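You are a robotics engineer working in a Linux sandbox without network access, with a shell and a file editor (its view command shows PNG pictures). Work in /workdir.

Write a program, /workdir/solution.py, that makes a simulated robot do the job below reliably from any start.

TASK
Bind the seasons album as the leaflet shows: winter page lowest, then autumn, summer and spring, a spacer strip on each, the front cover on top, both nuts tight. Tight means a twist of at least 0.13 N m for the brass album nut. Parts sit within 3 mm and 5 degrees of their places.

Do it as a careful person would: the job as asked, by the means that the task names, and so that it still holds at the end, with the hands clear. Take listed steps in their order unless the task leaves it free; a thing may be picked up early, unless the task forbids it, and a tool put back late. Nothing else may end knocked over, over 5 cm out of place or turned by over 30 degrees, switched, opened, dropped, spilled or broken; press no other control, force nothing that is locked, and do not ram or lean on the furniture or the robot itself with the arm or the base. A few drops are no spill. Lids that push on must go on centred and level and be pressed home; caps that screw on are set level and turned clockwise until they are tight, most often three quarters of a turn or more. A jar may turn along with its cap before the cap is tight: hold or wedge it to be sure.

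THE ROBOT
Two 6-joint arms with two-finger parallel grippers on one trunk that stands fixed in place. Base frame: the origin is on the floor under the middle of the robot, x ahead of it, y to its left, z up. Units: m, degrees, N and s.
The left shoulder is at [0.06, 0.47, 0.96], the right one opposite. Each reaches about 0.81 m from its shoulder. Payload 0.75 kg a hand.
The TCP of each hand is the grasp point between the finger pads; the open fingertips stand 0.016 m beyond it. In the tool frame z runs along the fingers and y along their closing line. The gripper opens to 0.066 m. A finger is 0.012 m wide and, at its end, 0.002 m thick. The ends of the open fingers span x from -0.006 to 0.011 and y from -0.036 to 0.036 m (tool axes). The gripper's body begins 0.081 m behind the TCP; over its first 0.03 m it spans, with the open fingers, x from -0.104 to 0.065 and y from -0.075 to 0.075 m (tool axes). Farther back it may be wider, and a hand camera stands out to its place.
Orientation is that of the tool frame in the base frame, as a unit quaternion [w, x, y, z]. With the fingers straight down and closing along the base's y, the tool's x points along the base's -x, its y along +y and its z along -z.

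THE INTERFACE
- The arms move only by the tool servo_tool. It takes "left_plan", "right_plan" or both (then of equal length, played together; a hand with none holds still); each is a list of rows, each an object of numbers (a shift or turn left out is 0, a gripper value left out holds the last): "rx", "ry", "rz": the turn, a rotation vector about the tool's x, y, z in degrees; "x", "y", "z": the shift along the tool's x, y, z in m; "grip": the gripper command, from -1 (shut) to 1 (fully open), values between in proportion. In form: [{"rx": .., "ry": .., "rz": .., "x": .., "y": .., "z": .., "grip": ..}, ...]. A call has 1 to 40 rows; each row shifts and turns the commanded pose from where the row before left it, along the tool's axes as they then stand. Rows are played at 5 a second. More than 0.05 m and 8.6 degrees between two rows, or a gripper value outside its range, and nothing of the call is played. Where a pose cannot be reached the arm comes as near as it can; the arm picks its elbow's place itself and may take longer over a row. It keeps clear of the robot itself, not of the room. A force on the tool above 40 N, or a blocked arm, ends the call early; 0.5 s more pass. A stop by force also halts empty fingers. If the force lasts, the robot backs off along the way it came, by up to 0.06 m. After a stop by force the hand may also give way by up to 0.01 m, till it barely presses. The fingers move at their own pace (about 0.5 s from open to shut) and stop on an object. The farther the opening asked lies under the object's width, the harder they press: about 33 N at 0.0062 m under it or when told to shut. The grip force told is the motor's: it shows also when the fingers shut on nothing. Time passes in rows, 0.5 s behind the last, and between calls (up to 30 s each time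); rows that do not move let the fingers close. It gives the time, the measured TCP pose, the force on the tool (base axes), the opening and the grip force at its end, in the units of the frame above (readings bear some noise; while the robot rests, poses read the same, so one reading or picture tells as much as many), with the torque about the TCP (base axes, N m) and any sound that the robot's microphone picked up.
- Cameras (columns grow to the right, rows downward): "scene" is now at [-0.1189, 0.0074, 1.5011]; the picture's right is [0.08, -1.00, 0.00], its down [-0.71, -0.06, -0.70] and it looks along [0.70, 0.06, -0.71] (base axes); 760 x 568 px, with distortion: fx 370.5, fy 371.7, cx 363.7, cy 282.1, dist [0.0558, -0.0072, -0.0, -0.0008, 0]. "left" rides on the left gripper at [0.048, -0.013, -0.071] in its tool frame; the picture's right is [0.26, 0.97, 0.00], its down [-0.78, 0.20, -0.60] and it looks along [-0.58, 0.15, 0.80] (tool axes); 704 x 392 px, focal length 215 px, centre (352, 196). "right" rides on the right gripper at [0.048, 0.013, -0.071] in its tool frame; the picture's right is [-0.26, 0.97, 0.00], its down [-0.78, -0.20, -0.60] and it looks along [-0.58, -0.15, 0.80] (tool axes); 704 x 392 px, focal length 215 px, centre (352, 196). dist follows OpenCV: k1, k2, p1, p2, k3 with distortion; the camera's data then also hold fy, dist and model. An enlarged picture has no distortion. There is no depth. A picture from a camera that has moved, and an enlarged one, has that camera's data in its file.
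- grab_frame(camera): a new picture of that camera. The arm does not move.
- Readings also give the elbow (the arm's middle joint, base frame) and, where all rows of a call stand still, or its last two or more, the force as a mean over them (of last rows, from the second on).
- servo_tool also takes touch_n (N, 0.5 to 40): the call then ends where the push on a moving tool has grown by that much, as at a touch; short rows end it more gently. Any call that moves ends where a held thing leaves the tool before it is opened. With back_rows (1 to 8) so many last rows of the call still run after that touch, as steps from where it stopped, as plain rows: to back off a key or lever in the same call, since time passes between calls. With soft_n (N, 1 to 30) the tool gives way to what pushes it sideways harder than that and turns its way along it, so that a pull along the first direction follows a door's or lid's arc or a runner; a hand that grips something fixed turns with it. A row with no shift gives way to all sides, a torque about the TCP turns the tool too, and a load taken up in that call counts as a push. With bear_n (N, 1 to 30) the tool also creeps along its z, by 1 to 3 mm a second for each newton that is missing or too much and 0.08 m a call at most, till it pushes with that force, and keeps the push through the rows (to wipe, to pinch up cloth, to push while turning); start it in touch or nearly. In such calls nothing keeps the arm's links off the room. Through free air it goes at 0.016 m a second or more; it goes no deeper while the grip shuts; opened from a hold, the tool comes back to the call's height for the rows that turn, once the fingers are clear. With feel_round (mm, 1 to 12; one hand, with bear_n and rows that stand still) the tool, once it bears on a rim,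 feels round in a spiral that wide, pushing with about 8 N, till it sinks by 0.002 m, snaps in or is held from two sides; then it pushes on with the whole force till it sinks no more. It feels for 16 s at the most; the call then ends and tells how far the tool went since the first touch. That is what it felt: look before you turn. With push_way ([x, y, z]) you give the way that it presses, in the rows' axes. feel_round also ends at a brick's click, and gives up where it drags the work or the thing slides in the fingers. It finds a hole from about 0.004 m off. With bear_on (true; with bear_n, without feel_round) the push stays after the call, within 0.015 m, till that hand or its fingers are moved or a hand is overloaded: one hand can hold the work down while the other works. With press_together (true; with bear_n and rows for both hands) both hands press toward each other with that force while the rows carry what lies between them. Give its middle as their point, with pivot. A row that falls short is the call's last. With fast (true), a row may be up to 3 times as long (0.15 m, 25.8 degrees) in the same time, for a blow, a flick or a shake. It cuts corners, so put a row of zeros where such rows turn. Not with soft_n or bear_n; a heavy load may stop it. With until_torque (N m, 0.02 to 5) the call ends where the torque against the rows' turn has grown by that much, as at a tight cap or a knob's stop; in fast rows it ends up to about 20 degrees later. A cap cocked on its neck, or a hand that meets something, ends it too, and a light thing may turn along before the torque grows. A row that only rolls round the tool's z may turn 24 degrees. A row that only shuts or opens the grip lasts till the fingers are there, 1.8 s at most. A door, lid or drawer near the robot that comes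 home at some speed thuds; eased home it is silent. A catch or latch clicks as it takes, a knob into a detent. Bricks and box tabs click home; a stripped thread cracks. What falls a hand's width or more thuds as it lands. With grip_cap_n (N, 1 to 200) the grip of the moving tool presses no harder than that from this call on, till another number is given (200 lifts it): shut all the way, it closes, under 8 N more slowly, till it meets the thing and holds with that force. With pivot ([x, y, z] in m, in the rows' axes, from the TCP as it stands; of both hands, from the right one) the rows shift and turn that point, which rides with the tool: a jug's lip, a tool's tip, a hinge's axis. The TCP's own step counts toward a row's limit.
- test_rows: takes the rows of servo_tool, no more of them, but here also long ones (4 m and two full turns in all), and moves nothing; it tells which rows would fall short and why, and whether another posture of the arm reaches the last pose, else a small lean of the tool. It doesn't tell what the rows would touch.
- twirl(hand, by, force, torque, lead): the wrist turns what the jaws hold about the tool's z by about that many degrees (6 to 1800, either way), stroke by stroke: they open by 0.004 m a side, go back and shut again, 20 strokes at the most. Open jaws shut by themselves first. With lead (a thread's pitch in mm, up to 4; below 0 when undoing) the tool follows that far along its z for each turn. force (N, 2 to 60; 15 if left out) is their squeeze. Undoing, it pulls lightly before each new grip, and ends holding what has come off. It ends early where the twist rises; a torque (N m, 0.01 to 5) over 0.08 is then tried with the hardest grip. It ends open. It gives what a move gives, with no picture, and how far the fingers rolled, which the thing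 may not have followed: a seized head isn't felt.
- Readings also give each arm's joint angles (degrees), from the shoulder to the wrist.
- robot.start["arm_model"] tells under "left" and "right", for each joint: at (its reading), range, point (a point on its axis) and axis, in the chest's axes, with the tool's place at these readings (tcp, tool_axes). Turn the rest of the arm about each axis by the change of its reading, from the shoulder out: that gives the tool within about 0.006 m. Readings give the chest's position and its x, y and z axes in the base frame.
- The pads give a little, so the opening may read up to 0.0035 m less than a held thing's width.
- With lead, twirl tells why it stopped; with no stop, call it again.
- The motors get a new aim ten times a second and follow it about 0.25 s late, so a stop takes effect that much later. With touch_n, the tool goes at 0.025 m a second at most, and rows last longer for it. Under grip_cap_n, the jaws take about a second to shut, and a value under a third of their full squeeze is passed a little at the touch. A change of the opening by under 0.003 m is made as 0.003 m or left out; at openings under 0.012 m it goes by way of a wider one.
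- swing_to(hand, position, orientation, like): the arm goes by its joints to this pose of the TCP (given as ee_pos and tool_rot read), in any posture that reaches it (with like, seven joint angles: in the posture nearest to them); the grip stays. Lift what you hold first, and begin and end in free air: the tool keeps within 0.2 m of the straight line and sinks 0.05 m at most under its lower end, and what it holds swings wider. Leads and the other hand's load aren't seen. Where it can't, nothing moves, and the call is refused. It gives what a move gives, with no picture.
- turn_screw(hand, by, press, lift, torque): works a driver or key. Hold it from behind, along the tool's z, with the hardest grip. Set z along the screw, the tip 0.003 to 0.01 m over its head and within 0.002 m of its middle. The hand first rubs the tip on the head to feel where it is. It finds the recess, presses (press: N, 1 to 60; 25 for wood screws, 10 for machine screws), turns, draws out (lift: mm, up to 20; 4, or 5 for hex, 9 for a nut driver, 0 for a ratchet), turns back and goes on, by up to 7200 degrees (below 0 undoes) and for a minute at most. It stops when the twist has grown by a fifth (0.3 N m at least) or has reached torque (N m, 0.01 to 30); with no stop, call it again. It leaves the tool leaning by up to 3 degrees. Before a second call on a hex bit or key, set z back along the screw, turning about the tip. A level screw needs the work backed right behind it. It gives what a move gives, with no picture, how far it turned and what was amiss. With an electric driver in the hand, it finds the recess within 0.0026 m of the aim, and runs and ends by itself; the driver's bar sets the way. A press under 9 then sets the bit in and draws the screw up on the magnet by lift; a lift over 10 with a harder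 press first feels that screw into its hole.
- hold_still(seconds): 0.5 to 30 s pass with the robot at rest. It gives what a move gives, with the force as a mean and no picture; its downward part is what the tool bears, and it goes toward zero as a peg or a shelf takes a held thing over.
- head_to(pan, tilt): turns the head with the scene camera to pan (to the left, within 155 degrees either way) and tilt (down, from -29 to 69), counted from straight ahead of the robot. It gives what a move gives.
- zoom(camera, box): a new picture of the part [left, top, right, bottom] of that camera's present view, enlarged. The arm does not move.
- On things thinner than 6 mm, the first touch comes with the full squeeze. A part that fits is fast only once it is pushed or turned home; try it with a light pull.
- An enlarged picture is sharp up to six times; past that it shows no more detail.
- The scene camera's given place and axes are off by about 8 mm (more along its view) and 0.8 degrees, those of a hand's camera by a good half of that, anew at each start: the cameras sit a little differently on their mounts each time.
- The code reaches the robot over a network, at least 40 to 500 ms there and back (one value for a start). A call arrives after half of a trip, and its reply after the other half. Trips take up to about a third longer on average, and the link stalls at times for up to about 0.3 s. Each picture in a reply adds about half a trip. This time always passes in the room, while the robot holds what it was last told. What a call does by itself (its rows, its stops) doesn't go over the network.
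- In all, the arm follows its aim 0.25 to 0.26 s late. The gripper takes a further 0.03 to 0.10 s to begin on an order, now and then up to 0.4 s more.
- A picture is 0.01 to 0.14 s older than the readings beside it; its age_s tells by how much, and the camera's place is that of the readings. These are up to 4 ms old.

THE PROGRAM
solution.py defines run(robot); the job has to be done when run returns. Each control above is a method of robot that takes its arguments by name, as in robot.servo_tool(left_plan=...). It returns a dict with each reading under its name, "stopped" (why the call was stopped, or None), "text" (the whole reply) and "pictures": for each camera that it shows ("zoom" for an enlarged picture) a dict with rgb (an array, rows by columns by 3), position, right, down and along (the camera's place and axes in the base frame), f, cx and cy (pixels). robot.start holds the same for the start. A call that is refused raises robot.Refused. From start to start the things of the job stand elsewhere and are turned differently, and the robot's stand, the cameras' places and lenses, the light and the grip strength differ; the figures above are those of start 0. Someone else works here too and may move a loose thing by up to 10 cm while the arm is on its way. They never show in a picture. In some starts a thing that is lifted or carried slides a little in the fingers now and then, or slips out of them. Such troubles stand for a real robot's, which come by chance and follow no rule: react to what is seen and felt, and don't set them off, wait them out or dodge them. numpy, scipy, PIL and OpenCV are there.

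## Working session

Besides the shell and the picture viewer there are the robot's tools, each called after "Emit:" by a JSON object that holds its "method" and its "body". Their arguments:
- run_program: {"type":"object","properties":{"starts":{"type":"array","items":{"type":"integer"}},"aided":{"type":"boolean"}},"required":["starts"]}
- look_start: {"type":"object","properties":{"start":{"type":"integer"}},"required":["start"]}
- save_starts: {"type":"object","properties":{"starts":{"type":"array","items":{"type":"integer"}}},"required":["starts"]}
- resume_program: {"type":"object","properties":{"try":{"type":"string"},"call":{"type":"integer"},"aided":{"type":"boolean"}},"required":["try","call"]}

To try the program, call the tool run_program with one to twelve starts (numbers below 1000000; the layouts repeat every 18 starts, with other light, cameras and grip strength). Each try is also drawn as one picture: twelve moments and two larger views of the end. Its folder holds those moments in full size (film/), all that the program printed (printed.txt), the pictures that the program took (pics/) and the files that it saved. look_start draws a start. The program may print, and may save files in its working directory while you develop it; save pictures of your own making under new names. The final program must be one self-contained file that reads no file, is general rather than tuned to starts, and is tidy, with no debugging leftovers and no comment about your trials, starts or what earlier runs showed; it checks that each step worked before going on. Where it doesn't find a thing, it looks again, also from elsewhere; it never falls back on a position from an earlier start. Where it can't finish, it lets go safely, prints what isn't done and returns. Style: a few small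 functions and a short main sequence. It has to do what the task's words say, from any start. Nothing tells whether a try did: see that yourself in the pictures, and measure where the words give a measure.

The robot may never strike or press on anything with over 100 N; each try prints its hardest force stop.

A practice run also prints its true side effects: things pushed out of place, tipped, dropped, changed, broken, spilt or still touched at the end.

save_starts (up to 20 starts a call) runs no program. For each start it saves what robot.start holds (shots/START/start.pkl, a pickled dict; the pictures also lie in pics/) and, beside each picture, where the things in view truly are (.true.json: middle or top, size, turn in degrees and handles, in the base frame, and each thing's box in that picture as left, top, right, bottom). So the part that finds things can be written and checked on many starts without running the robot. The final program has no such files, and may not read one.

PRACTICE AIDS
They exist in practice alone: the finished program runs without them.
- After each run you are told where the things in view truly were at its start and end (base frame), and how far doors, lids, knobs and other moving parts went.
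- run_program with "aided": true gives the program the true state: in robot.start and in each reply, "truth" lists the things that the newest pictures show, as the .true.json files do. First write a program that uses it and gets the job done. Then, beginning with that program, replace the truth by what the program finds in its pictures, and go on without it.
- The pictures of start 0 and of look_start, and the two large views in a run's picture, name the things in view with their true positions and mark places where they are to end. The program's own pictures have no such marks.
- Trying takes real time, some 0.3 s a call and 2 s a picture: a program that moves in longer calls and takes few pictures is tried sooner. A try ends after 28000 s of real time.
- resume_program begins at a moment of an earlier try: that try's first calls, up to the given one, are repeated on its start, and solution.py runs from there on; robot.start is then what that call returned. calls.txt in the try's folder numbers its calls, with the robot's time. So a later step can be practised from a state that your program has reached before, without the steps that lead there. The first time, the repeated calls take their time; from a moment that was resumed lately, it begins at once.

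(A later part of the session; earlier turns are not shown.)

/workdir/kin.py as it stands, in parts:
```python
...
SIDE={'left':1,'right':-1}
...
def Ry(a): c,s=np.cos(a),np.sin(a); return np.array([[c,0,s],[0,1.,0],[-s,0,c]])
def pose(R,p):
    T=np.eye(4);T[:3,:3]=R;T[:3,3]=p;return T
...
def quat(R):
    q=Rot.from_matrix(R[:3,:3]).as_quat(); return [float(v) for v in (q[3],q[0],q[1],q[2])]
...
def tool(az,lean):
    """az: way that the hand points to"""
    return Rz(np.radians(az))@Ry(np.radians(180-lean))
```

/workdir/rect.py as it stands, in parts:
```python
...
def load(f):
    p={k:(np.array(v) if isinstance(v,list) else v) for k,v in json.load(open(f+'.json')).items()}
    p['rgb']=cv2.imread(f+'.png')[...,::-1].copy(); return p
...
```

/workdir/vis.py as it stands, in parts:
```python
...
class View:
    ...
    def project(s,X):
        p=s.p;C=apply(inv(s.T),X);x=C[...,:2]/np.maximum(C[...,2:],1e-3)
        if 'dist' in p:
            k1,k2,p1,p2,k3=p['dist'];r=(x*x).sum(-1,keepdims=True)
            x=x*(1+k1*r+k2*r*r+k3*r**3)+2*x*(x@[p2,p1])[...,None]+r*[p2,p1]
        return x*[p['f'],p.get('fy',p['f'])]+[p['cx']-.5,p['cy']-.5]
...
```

```bash
cd /workdir && cat an2.py && cat an3.py && cat body.py && cat rect.py && cat mont.py && ls runs runs/* shots/0 shots/0/pics
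```

```text
import pickle,sys
from vis import *
from scipy.optimize import least_squares
np.set_printoptions(precision=2,suppress=True,linewidth=200)
def world(truth):
    tr={t['name']:np.array(t['centre']) for t in truth}
    b=tr['spring page']+[0.112,0.17,0]; E=[]
    L=[('winter',-.112,.335,.760),('autumn',0,.17,.760),('summer',0,.335,.760),('spring',-.112,-.17,.760),('cover',-.112,.17,.761),('back',0,0,.753)]+[('strip',0,-.135-.055*k,.758) for k in range(4)]
    for k,(n,x,y,z) in enumerate(L):
        T=pose(Rz(-np.pi/2),[b[0]+x,b[1]+y,z]);M=MODELS[n].copy()
        M[:,:3]=apply(T,M[:,:3]);M[:,3:6]=M[:,3:6]@T[:3,:3].T;M[:,6:9]=M[:,6:9]@T[:3,:3].T;M[:,9]+=2*k;E.append(M)
    return np.vstack(E)
def camfit(v,W):
    C=v.T.copy();M=W.copy()
    Ci=inv(C);M[:,:3]=apply(Ci,M[:,:3]);
    best=None
    E,uv,n=outline(v,W,np.eye(4))
    res=[]
    keep=(uv>-30).all(1)&(uv<[734,330]).all(1)&(M[:,2]>.03)
    W=W[keep]
    Wc=W.copy();Wc[:,:3]-=C[:3,3]
    # coarse: rotation about the camera
    for a in range(-6,7,1):
      for b in range(-6,7,1):
        for c in (-3,0,3):
          T=pose(C[:3,:3]@Rot.from_rotvec(np.array([a,b,c])*[1,1,1],degrees=True).as_matrix()@C[:3,:3].T,C[:3,3])
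          E,uv,n=outline(v,Wc[::3],T)
          d=np.nan_to_num(np.linalg.norm((v.at((uv+2.5*n)[None])-v.at((uv-2.5*n)[None]))[0]*[.3,1,1],axis=1))
          res.append(((d/(d+10)).sum(),T))
    res.sort(key=lambda r:-r[0])
    out=[fit(v,Wc,T,10) for _,T in res[:8]]
    T,w,cov=max(out,key=lambda o:o[1].sum())
    Tw=T@pose(np.eye(3),-C[:3,3])
    return inv(Tw)@C,w,cov,draw(v,Wc,T,w=w,k=1)
if __name__=='__main__':
  for s in sys.argv[1:]:
    truth,log=pickle.load(open(f'runs/006_start{s}/log.pkl','rb'));W=world(truth);out=[];ims=[]
    for h,u,r,p in log:
        v=View(p);C,w,cov,im=camfit(v,W);ims.append(im)
        out.append((h,u,r,v.T,C,w.sum(),cov))
    for h0 in SIDE:
      for h,u,r,C0,C,ws,cov in out:
        if h==h0: print(h,np.degrees(readq(r,h)).round(0),(C[:3,3]-C0[:3,3])*1000,np.degrees(untwist(inv(readT(r,h))@C@inv(C0)@readT(r,h))[3:]),round(ws),np.sqrt(np.diag(cov))[:3]*1000)
    pickle.dump(out,open(f'cal{s}.pkl','wb'))
    cv2.imwrite('v/a.png',np.vstack([np.hstack(ims[i:i+2]) for i in (0,2,4)]))
import pickle,sys
from vis import *
from scipy.optimize import least_squares
np.set_printoptions(precision=2,suppress=True,linewidth=200)
def grav(h,q):
    T,P,A=chain(h,q)
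    pts=[((P[1]+P[2])/2,.8,1),((P[2]+P[4])/2,.7,2),(T[:3,3]-.12*T[:3,2]-.01*T[:3,0],.7,5)]
    return np.array([sum(np.cross(c-P[j],[0,0,-9.8*m])@A[j] for c,m,l in pts if l>=j) for j in range(6)])
for s in (1,8,3):
  out=pickle.load(open(f'cal{s}.pkl','rb'))
  for h in SIDE:
    D=[o for o in out if o[0]==h]
    for use in (0,1):
      def res(x,raw=False):
        R=[];prev=None
        for _,u,r,C0,C,ws,cov in D:
            Tr=readT(r,h);q=ik(h,Tr);mount=inv(Tr)@C0
            sg=np.sign(q-prev) if prev is not None else 0*q;prev=q
            Cm=fk(h,q+x[:6]+use*(x[12:18]*grav(h,q)+x[18:24]*sg))@mount@twist(x[6:12])
            R.append(np.r_[(Cm[:3,3]-C[:3,3])*1000,np.degrees(untwist(inv(C)@Cm)[3:])])
        R=np.array(R)
        if raw: return R
        return np.r_[(R/[.4,.4,.4,.12,.12,.12]).ravel(),x[:6]/.05,x[6:9]/.004,x[9:12]/.01,x[12:18]/.02,x[18:]/.003]
      x=least_squares(res,np.zeros(24),loss='soft_l1').x
      R=res(x,True)
      print(s,h,'off',np.degrees(x[:6]),'mount',x[6:9]*1000,np.degrees(x[9:12]),'rms',np.sqrt(np.median(R**2,0))*1.48,np.abs(R).max(0))
      if use: print('      comp',np.degrees(x[12:18]),'play',np.degrees(x[18:]))
print(grav(h,ik(h,readT(D[0][2],h))))
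import pickle,time
def run(robot):
    log=[];rng=np.random.default_rng(0)
    T={'left':pose(tool(-40,20),[0.44,0.12,0.87]),'right':pose(tool(30,10),[0.42,-0.15,0.87])}
    u={h:ik(h,T[h]) for h in T};u0=dict(u)
    for h in T:
        r=robot.swing_to(hand=h,position=list(T[h][:3,3]),orientation=quat(T[h]))
    d=np.radians([.33,-.6,.4,.2,.3,.3])
    prof=dict(fast=[-3,-3,1],slow=[-3,-3,-2,-1,0,1],dith=[3,3,-2.5,-2.5,2,-1.7,1.5,-1.3,1.1,-.9,0],buzz=[3,-3,3,-3,2.5,-2.5,2,-2,1.5,-1.5,0],cut=[-3,-3,1.5,1.5,0])
    for name,pr in prof.items():
      for k in range(8):
        plans={};off=rng.uniform(-1,1,6)*np.radians(.3)
        for h in T:
            Q=[u[h]]+[u0[h]+off+d*s for s in pr];P=[fk(h,q) for q in Q]
            plans[h+'_plan']=[row(a,b) for a,b in zip(P,P[1:])];u[h]=Q[-1]
        r=robot.servo_tool(**plans)
        log.append((name,{h:u0[h]+off for h in u},{k:v for k,v in r.items() if k not in('pictures','text')}))
    pickle.dump(log,open('log.pkl','wb'))
import json,numpy as np,cv2
from scipy.spatial.transform import Rotation as Rot
def load(f):
    p={k:(np.array(v) if isinstance(v,list) else v) for k,v in json.load(open(f+'.json')).items()}
    p['rgb']=cv2.imread(f+'.png')[...,::-1].copy(); return p
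def camT(p):
    T=np.eye(4);T[:3,:3]=np.c_[p['right'],p['down'],p['along']];T[:3,3]=p['position'];return T
if __name__=='__main__':
  C={'003_start2/pics/004':([(155,151),(684,133),(632,446),(72,466)],.13,.09,.009),
   '003_start2/pics/005':([(154,169),(640,152),(627,421),(116,438)],.13,.09,.009),
   '003_start2/pics/006':([(156,161),(661,152),(618,426),(96,444)],.13,.09,.009),
   '003_start2/pics/007':([(107,151),(617,134),(679,435),(141,454)],.13,.09,.009),
   '003_start2/pics/008':([(129,143),(669,124),(657,452),(82,472)],.136,.096,.010),
   '004_start2/pics/003':([(134,218),(633,198),(658,478),(130,500)],.136,.096,.062)}
  W=np.zeros((3*500,2*750,3),np.uint8);W2=W.copy()
  for k,(f,(c,a,b,h)) in enumerate(C.items()):
    p=load('runs/'+f+'_zoom');K=np.array([[p['f'],0,p['cx']],[0,p['f'],p['cy']],[0,0,1]])
    X=np.array([[-a/2,b/2,0],[a/2,b/2,0],[a/2,-b/2,0],[-a/2,-b/2,0]])
    ok,rv,tv=cv2.solvePnP(X,np.array(c,float),K,None,flags=cv2.SOLVEPNP_IPPE)
    rv,tv=cv2.solvePnPRefineLM(X,np.array(c,float),K,None,rv,tv)
    T=np.eye(4);T[:3,:3]=cv2.Rodrigues(rv)[0];T[:3,3]=tv.ravel();Tw=camT(p)@T
    print(f,Tw[:3,3].round(4),Tw[:3,2].round(3))
    u,v=np.meshgrid((np.arange(750)-375)/5000,(250-np.arange(500))/5000)
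    for im,z in ((W,0),(W2,h)):
      px=cv2.projectPoints(np.c_[u.ravel(),v.ravel(),np.full(u.size,z)],rv,tv,K,None)[0].reshape(500,750,2).astype('f4')
      o=cv2.remap(p['rgb'],px[...,0],px[...,1],cv2.INTER_CUBIC)
      for g in range(25,750,50): o[::4,g]=(0,255,255)
      for g in range(0,500,50): o[g,::4]=(0,255,255)
      im[k//2*500:k//2*500+500,k%2*750:k%2*750+750]=o
  cv2.imwrite('v/a.png',W[...,::-1]);cv2.imwrite('v/b.png',W2[...,::-1])
import sys
from PIL import Image
# usage: mont.py out cols scale files...
out,cols,sc=sys.argv[1],int(sys.argv[2]),float(sys.argv[3])
ims=[Image.open(f).convert('RGB') for f in sys.argv[4:]]
ims=[i.resize((int(i.width*sc),int(i.height*sc)),Image.LANCZOS) if sc!=1 else i for i in ims]
w=max(i.width for i in ims);h=max(i.height for i in ims)
W=Image.new('RGB',(w*cols,h*((len(ims)+cols-1)//cols)))
for k,i in enumerate(ims): W.paste(i,((k%cols)*w,(k//cols)*h))
W.save(out)
runs:
002_start2
003_start2
004_start2
005_start1
005_start12
005_start3
006_start1
006_start3
006_start8
007_start1
007_start12

runs/002_start2:
calls.txt
film
film.png
pics
printed.txt
solution.py

runs/003_start2:
calls.txt
film
film.png
pics
printed.txt
solution.py

runs/004_start2:
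calls.txt
film
film.png
pics
printed.txt
solution.py

runs/005_start1:
calls.txt
film
film.png
log.pkl
pics
printed.txt
solution.py

runs/005_start12:
calls.txt
film
film.png
log.pkl
pics
printed.txt
solution.py

runs/005_start3:
calls.txt
film
film.png
log.pkl
pics
printed.txt
solution.py

runs/006_start1:
calls.txt
film
film.png
log.pkl
pics
printed.txt
solution.py

runs/006_start3:
calls.txt
film
film.png
log.pkl
pics
printed.txt
solution.py

runs/006_start8:
calls.txt
film
film.png
log.pkl
pics
printed.txt
solution.py

runs/007_start1:
calls.txt
film
film.png
log.pkl
pics
printed.txt
solution.py

runs/007_start12:
calls.txt
film
film.png
log.pkl
pics
printed.txt
solution.py

shots/0:
pics
start.pkl

shots/0/pics:
000_left.json
000_left.png
000_left.true.json
000_right.json
000_right.png
000_right.true.json
000_scene.json
000_scene.png
000_scene.true.json
```

View /workdir/runs/002_start2/pics/003_scene.png

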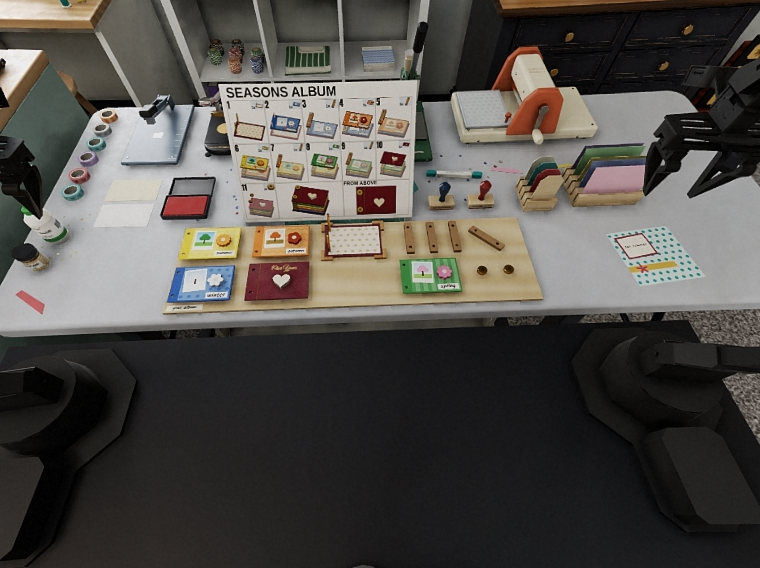

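```bash
cd /workdir && cat runs/002_start2/solution.py; cat runs/002_start2/printed.txt | head -50; cat runs/002_start2/pics/003_scene.json; cat shots/0/pics/000_scene.true.json | head -c 5000; ls runs/003_start2/pics runs/004_start2/pics; cat runs/003_start2/solution.py
```

```text
import numpy as np, cv2
from scipy.spatial.transform import Rotation as Rot

def run(robot):
    s = robot.start
    print([m for m in dir(robot) if not m.startswith('_')])
    r = robot.swing_to(hand="left", position=[0.3,0.5,1.05], orientation=[0,0,1,0])
    print(r["text"])
    r = robot.swing_to(hand="right", position=[0.3,-0.5,1.05], orientation=[0,0,1,0])
    print(r["text"])
    r = robot.grab_frame(camera="scene")
    print(r.keys(), r["text"])
    for box in ([280,60,480,210],[300,130,420,220],[310,160,410,235],[220,150,330,235],[410,150,530,240]):
        r = robot.zoom(camera="scene", box=box)
        p = r["pictures"]["zoom"]
        print({a:(b if a!='rgb' else b.shape) for a,b in p.items()})
['Refused', 'start']
t: 1.6
left_ee_pos: [0.3017, 0.4986, 1.0461]
left_tool_rot: [-0.01, 0.001, 1.0, -0.001]
left_wrist_force: [7.7, -0.9, 2.8]
left_ft_torque: [-0.02, 0.1, 0.12]
left_gripper_width: 0.066
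left_gripper_force: 0.1
left_joint angles: [-6.7, -21.1, 0.0, 114.0, -0.1, 88.2, -6.8]
left_elbow: [0.0081, 0.4639, 1.261]
right_ee_pos: [0.3393, -0.0979, 1.0017]
right_tool_rot: [-0.004, -0.003, 1.0, -0.01]
right_wrist_force: [-0.7, -1.2, -1.0]
right_ft_torque: [0.13, 0.01, 0.09]
right_gripper_width: 0.066
right_gripper_force: 0.0
right_joint angles: [53.2, 22.6, 0.0, 69.9, -0.3, 88.9, 52.9]
right_elbow: [0.1622, -0.334, 1.2139]
chest position: [-0.0001, -0.0001, 0.9597]
chest axes: [[1.0, 0.0001, 0.0], [-0.0001, 1.0, 0.0], [0.0, 0.0, 1.0]]
head pan, tilt: [-2.3, 57.4]
t: 3.6
left_ee_pos: [0.3012, 0.4986, 1.0456]
left_tool_rot: [-0.01, 0.001, 1.0, -0.001]
left_wrist_force: [6.0, -0.9, 3.5]
left_ft_torque: [-0.02, 0.09, 0.08]
left_gripper_width: 0.066
left_gripper_force: 0.0
left_joint angles: [-6.7, -21.1, 0.0, 114.2, -0.1, 88.1, -6.9]
left_elbow: [0.0081, 0.4639, 1.261]
right_ee_pos: [0.3012, -0.499, 1.0464]
right_tool_rot: [-0.007, -0.002, 1.0, -0.002]
right_wrist_force: [6.0, 1.0, 3.6]
right_ft_torque: [-0.06, 0.1, -0.09]
right_gripper_width: 0.066
right_gripper_force: 0.1
right_joint angles: [-6.7, -21.3, 0.0, 114.2, -0.3, 88.0, -6.9]
right_elbow: [0.007, -0.464, 1.261]
chest position: [-0.0001, -0.0001, 0.9597]
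chest axes: [[1.0, -0.0001, 0.0], [0.0001, 1.0, 0.0], [0.0, 0.0, 1.0]]
head pan, tilt: [-2.3, 57.4]
dict_keys(['stopped', 'text', 'taken', 'truth', 'pictures']) taken
{'position': array([-0.1319, -0.0031,  1.4838]), 'right': array([-0.0408, -0.9992,  0.    ]), 'down': array([-0.8416,  0.0344, -0.539 ]), 'along': array([ 0.5386, -0.022 , -0.8423]), 'f': 1473.6, 'cx': 318.2, 'cy': 836.4, 'age_s': 0.035, 'rgb': (568, 760, 3)}
{'position': array([-0.1319, -0.0031,  1.4838]), 'right': array([-0.0408, -0.9992,  0.    ]), 'down': array([-0.8416,  0.0344, -0.539 ]), 'along': array([ 0.5386, -0.022 , -0.8423]), 'f': 2449.2, 'cx': 403.0, 'cy': 957.6, 'age_s': 0.024, 'rgb': (568, 760, 3)}
{'position': array([-0.1319, -0.0031,  1.4838]), 'right': array([-0.0408, -0.9992,  0.    ]), 'down': array([-0.8416,  0.0344, -0.539 ]), 'along': array([ 0.5386, -0.022 , -0.8423]), 'f': 2937.8, 'cx': 407.9, 'cy': 923.6, 'age_s': 0.03, 'rgb': (568, 760, 3)}
{'position': array([-0.1319, -0.0031,  1.4838]), 'right': array([-0.0408, -0.9992,  0.    ]), 'down': array([-0.8416,  0.0344, -0.539 ]), 'along': array([ 0.5386, -0.022 , -0.8423]), 'f': 2601.6, 'cx': 972.8, 'cy': 882.2, 'age_s': 0.039, 'rgb': (568, 760, 3)}
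{'position': array([-0.1319, -0.0031,  1.4838]), 'right': array([-0.0408, -0.9992,  0.    ]), 'down': array([-0.8416,  0.0344, -0.539 ]), 'along': array([ 0.5386, -0.022 , -0.8423]), 'f': 2457.1, 'cx': -291.4, 'cy': 833.2, 'age_s': 0.029, 'rgb': (568, 760, 3)}
{"position": [-0.1319, -0.0031, 1.4838], "right": [-0.0409, -0.9992, 0.0], "down": [-0.8416, 0.0344, -0.539], "along": [0.5386, -0.022, -0.8423], "f": 385.7, "cx": 363.7, "cy": 282.1, "fy": 386.9, "dist": [0.0558, -0.0072, -0.0, -0.0008, 0], "model": "radial", "age_s": 0.049}{"time_s": 0.0, "things": [{"name": "winter page", "centre": [0.494, 0.385, 0.763], "size": [0.13, 0.09, 0.012], "yaw": -90.0, "tilt": 0, "foot_top_z": [0.757, 0.769], "box": [219, 290, 278, 319]}, {"name": "spacer strip", "centre": [0.606, -0.085, 0.753], "size": [0.018, 0.09, 0.009], "yaw": -90.0, "tilt": 0, "foot_top_z": [0.749, 0.758], "box": [423, 273, 430, 299]}, {"name": "autumn page", "centre": [0.606, 0.22, 0.763], "size": [0.13, 0.09, 0.012], "yaw": -90.0, "tilt": 0, "foot_top_z": [0.757, 0.769], "box": [292, 266, 344, 292]}, {"name": "spacer strip", "centre": [0.606, -0.14, 0.753], "size": [0.018, 0.09, 0.009], "yaw": -90.0, "tilt": 0, "foot_top_z": [0.749, 0.758], "box": [442, 275, 451, 301]}, {"name": "summer page", "centre": [0.606, 0.385, 0.763], "size": [0.13, 0.09, 0.012], "yaw": -90.0, "tilt": 0, "foot_top_z": [0.757, 0.769], "box": [234, 262, 288, 288]}, {"name": "spacer strip", "centre": [0.606, -0.195, 0.753], "size": [0.018, 0.09, 0.009], "yaw": -90.0, "tilt": 0, "foot_top_z": [0.749, 0.758], "box": [462, 276, 471, 302]}, {"name": "spring page", "centre": [0.494, -0.12, 0.763], "size": [0.13, 0.09, 0.012], "yaw": -90.0, "tilt": 0, "foot_top_z": [0.757, 0.769], "box": [416, 302, 469, 334]}, {"name": "spacer strip", "centre":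 [0.606, -0.25, 0.753], "size": [0.018, 0.09, 0.009], "yaw": -90.0, "tilt": 0, "foot_top_z": [0.749, 0.758], "box": [482, 277, 493, 303]}, {"name": "album front cover", "centre": [0.477, 0.161, 0.763], "size": [0.136, 0.096, 0.014], "yaw": 97.0, "tilt": 5, "foot_top_z": [0.749, 0.776], "box": [304, 300, 358, 331]}, {"name": "brass album nut", "centre": [0.504, -0.24, 0.754], "size": [0.022, 0.022, 0.01], "yaw": -90.0, "tilt": 0, "foot_top_z": [0.749, 0.759], "box": [483, 314, 493, 322]}, {"name": "brass album nut", "centre": [0.492, -0.288, 0.754], "size": [0.022, 0.022, 0.01], "yaw": 77.0, "tilt": 0, "foot_top_z": [0.749, 0.759], "box": [504, 319, 514, 327]}, {"name": "album board", "centre": [0.546, 0.05, 0.748], "size": [0.82, 0.235, 0.017], "yaw": -90.0, "tilt": 0, "foot_top_z": [0.74, 0.757], "box": [214, 262, 543, 350]}, {"name": "album back cover", "centre": [0.606, 0.05, 0.782], "size": [0.136, 0.096, 0.066], "yaw": -90.0, "tilt": 0, "foot_top_z": [0.749, 0.815], "box": [353, 258, 403, 298]}]}runs/003_start2/pics:
000_left.json
000_left.png
000_right.json
000_right.png
000_scene.json
000_scene.png
003_scene.json
003_scene.png
004_zoom.json
004_zoom.png
005_zoom.json
005_zoom.png
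006_zoom.json
006_zoom.png
007_zoom.json
007_zoom.png
008_zoom.json
008_zoom.png
009_zoom.json
009_zoom.png

runs/004_start2/pics:
000_left.json
000_left.png
000_right.json
000_right.png
000_scene.json
000_scene.png
002_scene.json
002_scene.png
003_zoom.json
003_zoom.png
005_scene.json
005_scene.png
007_zoom.json
007_zoom.png
010_zoom.json
010_zoom.png
012_zoom.json
012_zoom.png
import numpy as np, cv2, pickle
from scipy.spatial.transform import Rotation as Rot

def proj(p, X):
    d = np.asarray(X)-p['position']
    x,y,z = d@p['right'], d@p['down'], d@p['along']
    x,y=x/z,y/z
    if 'dist' in p:
        k1,k2,p1,p2,k3=p['dist']; r2=x*x+y*y; s=1+k1*r2+k2*r2*r2+k3*r2**3
        x,y = x*s+2*p1*x*y+p2*(r2+2*x*x), y*s+p1*(r2+2*y*y)+2*p2*x*y
    return np.array([p['cx']+p['f']*x, p['cy']+p.get('fy',p['f'])*y])

def run(robot):
    s = robot.start
    r = robot.swing_to(hand="left", position=[0.3,0.5,1.05], orientation=[0,0,1,0])
    r = robot.swing_to(hand="right", position=[0.3,-0.5,1.05], orientation=[0,0,1,0])
    r = robot.grab_frame(camera="scene")
    P = r['pictures']['scene']
    print(r['truth'])
    for t in r['truth']:
        if any(k in t['name'] for k in ('winter','autumn','summer','spring','cover')) :
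            u,v = proj(P,t['centre'])
            robot.zoom(camera="scene", box=[u-42,v-31,u+42,v+31])
    u,v = proj(P,[0.4,-0.3,0.75])
    robot.zoom(camera="scene", box=[u-42,v-31,u+42,v+31])
    r = robot.swing_to(hand="left", position=[0.456,0.0,0.90], orientation=[0,0,1,0])
    print(r['text'])
    robot.grab_frame(camera="left")
    robot.grab_frame(camera="scene")
    r = robot.servo_tool(left_plan=[dict(z=0.02),dict(z=0.02),dict(z=0.02)])
    print(r.keys(), r['text'])
    robot.zoom(camera="left", box=[250,60,550,230])
    r = robot.servo_tool(left_plan=[dict(grip=-1)])
    print(r.keys(), r['text'])
```

```bash
cd /workdir && ls runs/002_start2/pics; python3 mont.py v/a.png 2 1 runs/002_start2/pics/004_zoom.png runs/002_start2/pics/006_zoom.png runs/004_start2/pics/003_zoom.png runs/003_start2/pics/009_zoom.png
```

```text
000_left.json
000_left.png
000_right.json
000_right.png
000_scene.json
000_scene.png
003_scene.json
003_scene.png
004_zoom.json
004_zoom.png
005_zoom.json
005_zoom.png
006_zoom.json
006_zoom.png
007_zoom.json
007_zoom.png
008_zoom.json
008_zoom.png
```

View /workdir/v/a.png

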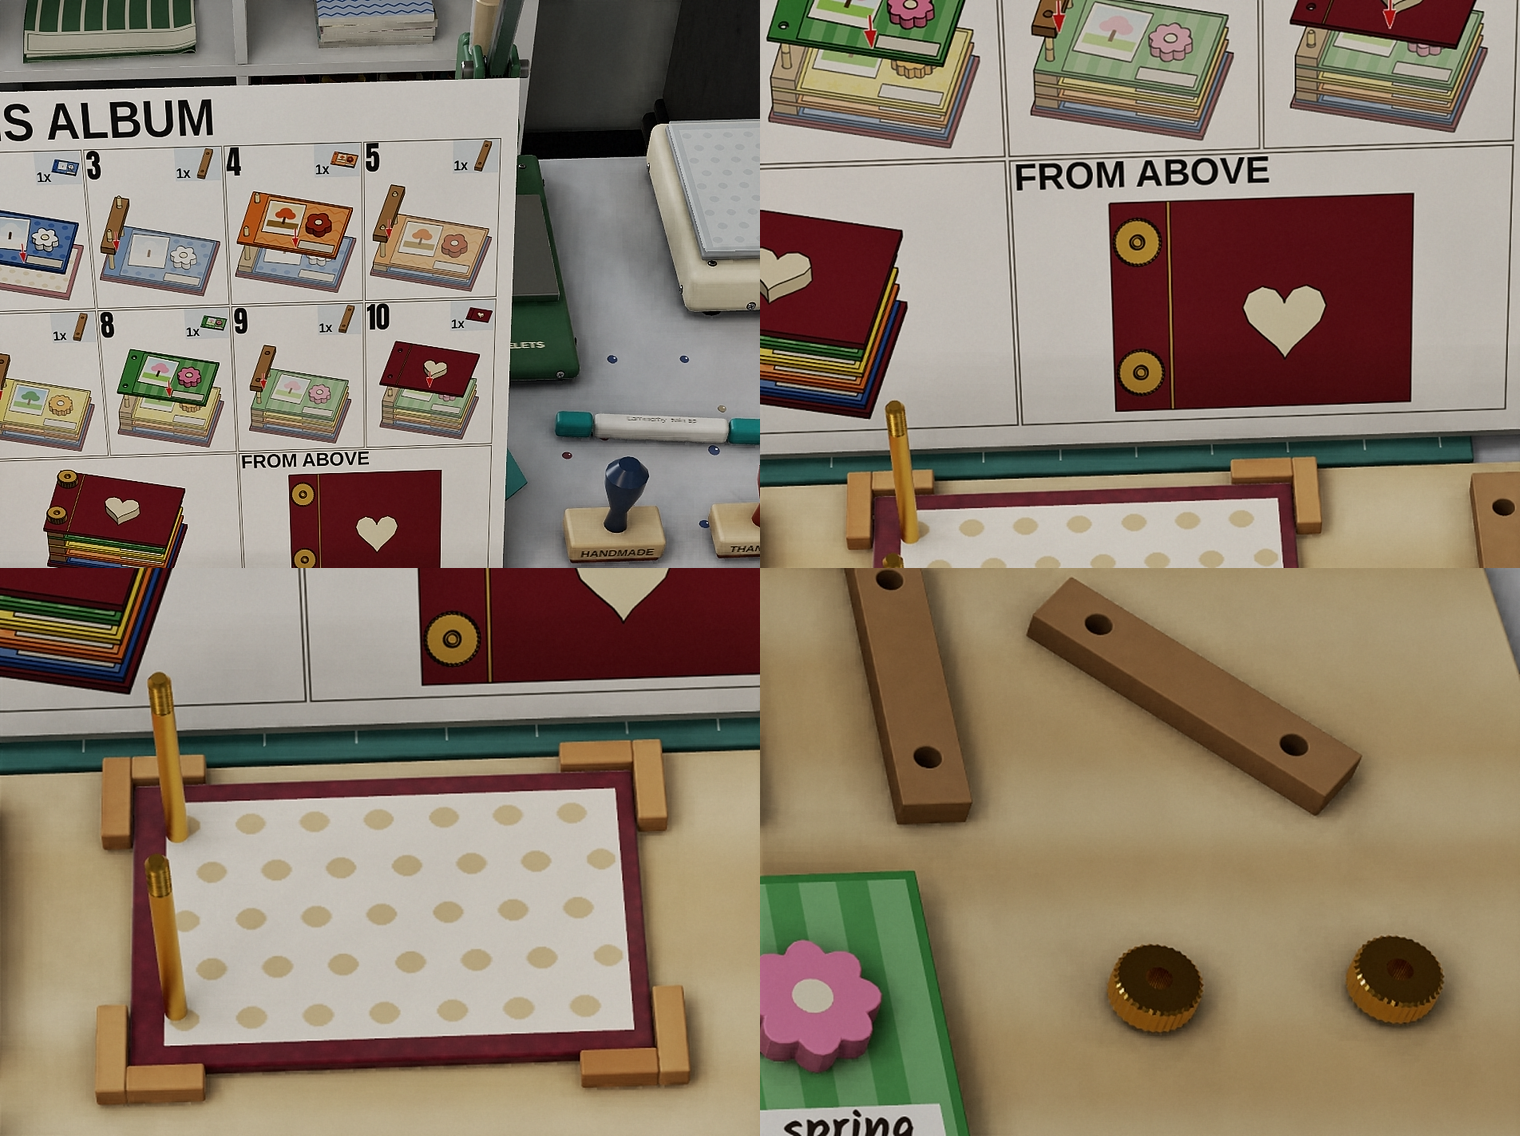

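```bash
cd /workdir && cat > t1.py <<'E'
from vis import *
from rect import load
from scipy.optimize import least_squares
v=View(load('runs/002_start2/pics/003_scene'))
px=np.array([(243,226),(412,219),(419,80),(218,84)],float)
def f(x):
    X=np.array([[x[0],x[1]+.21,.745],[x[0],x[1]-.21,.745],[x[2],x[1]-.21,x[3]],[x[2],x[1]+.21,x[3]]])
    return (v.project(X)-px).ravel()
r=least_squares(f,[.53,.06,.7,1.0]);print(r.x,r.fun.round(1))
print(v.project(np.array([[.456,0,.753]])))
for z in (.74,.8,.85,.9,.94,.96):
  for p in ((100,341),(692,321)):
    r=least_squares(lambda x:v.project(np.array([x[0],x[1],z]))-p,[.3,0]);print(z,r.x.round(3),end=' ')
  print()
E
python3 t1.py; cat runs/002_start2/calls.txt; ls runs/002_start2/film
```

```text
[0.51905339 0.05700883 0.66724542 1.01473695] [ 1.1 -0.9 -0.   1.1 -0.6  0.3 -0.3 -0.2]
[[351.96667061 239.74999371]]
0.74 [0.222 0.519] 0.74 [ 0.219 -0.703] 
0.8 [0.194 0.477] 0.8 [ 0.19  -0.647] 
0.85 [0.17  0.442] 0.85 [ 0.167 -0.6  ] 
0.9 [0.146 0.407] 0.9 [ 0.143 -0.553] 
0.94 [0.127 0.378] 0.94 [ 0.124 -0.515] 
0.96 [0.118 0.364] 0.96 [ 0.115 -0.496] 
1 1.6 s swing_to
2 3.6 s swing_to
3 3.8 s grab_frame
4 4.2 s zoom
5 4.5 s zoom
6 4.8 s zoom
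7 5.1 s zoom
8 5.4 s zoom
00_0s.png
01_0s.png
02_0s.png
03_4s.png
04_4s.png
05_4s.png
06_4s.png
07_4s.png
08_4s.png
09_6s.png
10_6s.png
11_6s.png
```

View /workdir/runs/006_start1/film.png

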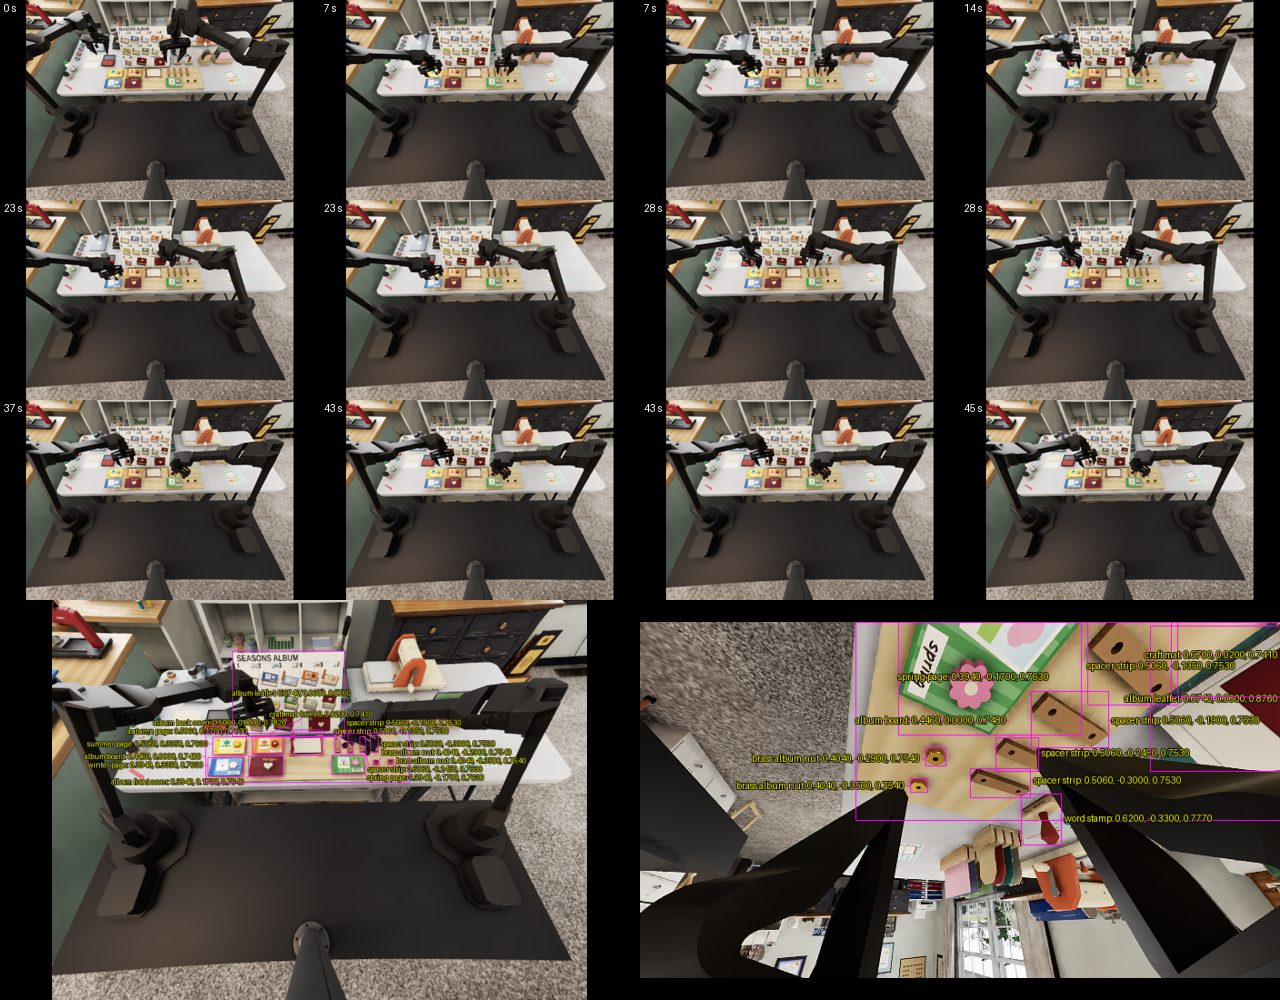

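```bash
cd /workdir && cat > body.py <<'E'
import pickle
def box_round(view,p,r):
    uv=view.project(np.array([[p[0]+a*r*.6,p[1]+b*r,p[2]] for a in(-1,1) for b in(-1,1)]))
    c=(uv.max(0)+uv.min(0))/2;w=max(np.ptp(uv[:,0]),np.ptp(uv[:,1])*760/568,100)/2
    return [float(v) for v in (c[0]-w,c[1]-w*568/760,c[0]+w,c[1]+w*568/760)]
MOUNT={'left':[.048,-.013,-.071],'right':[.048,.013,-.071]}
def viewpose(h,P,rho,lean,d):
    az=np.degrees(np.arctan2(P[1]-.47*SIDE[h],P[0]-.06))+rho*SIDE[h]
    while True:
        R=tool(az,lean);c=P-d*(R@Ry(np.radians(-17))[:,2]);T=pose(R,c-R@MOUNT[h])
        T[2,3]=max(T[2,3],.875)
        if np.linalg.norm(T[:3,3]-.2*T[:3,2]-[.06,.47*SIDE[h],.96])<.57 or lean>55: return T
        lean+=2
def run(robot):
    log=[]
    def keep(tag,r,rd=None):
        log.append((tag,list(r['pictures'].values())[0],r.get('truth'),rd and {k:v for k,v in rd.items() if k not in('pictures','text')}))
        return log[-1][1]
    def park(h): return robot.swing_to(hand=h,position=[.3,.5*SIDE[h],1.05],orientation=[0,0,1,0])
    for h in SIDE: park(h)
    r=robot.grab_frame(camera='scene');v=View(keep('scene',r));tr=r['truth']
    b=np.array([t for t in tr if t['name']=='album back cover'][0]['centre']);b[2]=.755
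    keep('wide',robot.zoom(camera='scene',box=box_round(v,[.48,.05,.75],.3)))
    for s in (1,-1): keep('tile',robot.zoom(camera='scene',box=box_round(v,b+[-.05,.23*s,0],.27)))
    keep('album',robot.zoom(camera='scene',box=box_round(v,b+[.01,0,.02],.11)))
    for h in SIDE:
        s=SIDE[h]
        for k,(dx,dy,rho,lean,d) in enumerate([(-.05,.27,-50,0,.24),(-.05,.25,10,35,.24),(-.05,.17,50,10,.24),(0,.02,30,25,.24),(0,.0,0,20,.22),(-.05,.12,-30,15,.24)]):
            T=viewpose(h,b+[dx,dy*s,0],rho,lean,d)
            try: rd=robot.swing_to(hand=h,position=list(T[:3,3]),orientation=quat(T))
            except robot.Refused as e: print(h,k,e);continue
            rd=robot.hold_still(seconds=.5)
            keep(h,robot.grab_frame(camera=h),rd)
            if k==1:
                keep(h+'zoom',robot.zoom(camera=h,box=[176,50,528,246]),rd)
                for g in (0,-1,1):
                    rd=robot.servo_tool(**{h+'_plan':[dict(grip=g),dict(grip=g),{}]})
                    if g<1: keep(h+'grip',robot.zoom(camera=h,box=[176,50,528,246]),rd)
        park(h)
    pickle.dump(log,open('log.pkl','wb'))
E
cat > mk.sh <<'E'
#!/bin/bash
cat "$@" | grep -v '^from \(kin\|vis\|see\|arm\|plan\|cal\) import' > solution.py; python3 -m py_compile solution.py && wc -l solution.py
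E
chmod +x mk.sh; ./mk.sh kin.py vis.py body.py; df -h /workdir | tail -1
```

```text
171 solution.py
/dev/vda        252G  1.6G   80G   2% /
```

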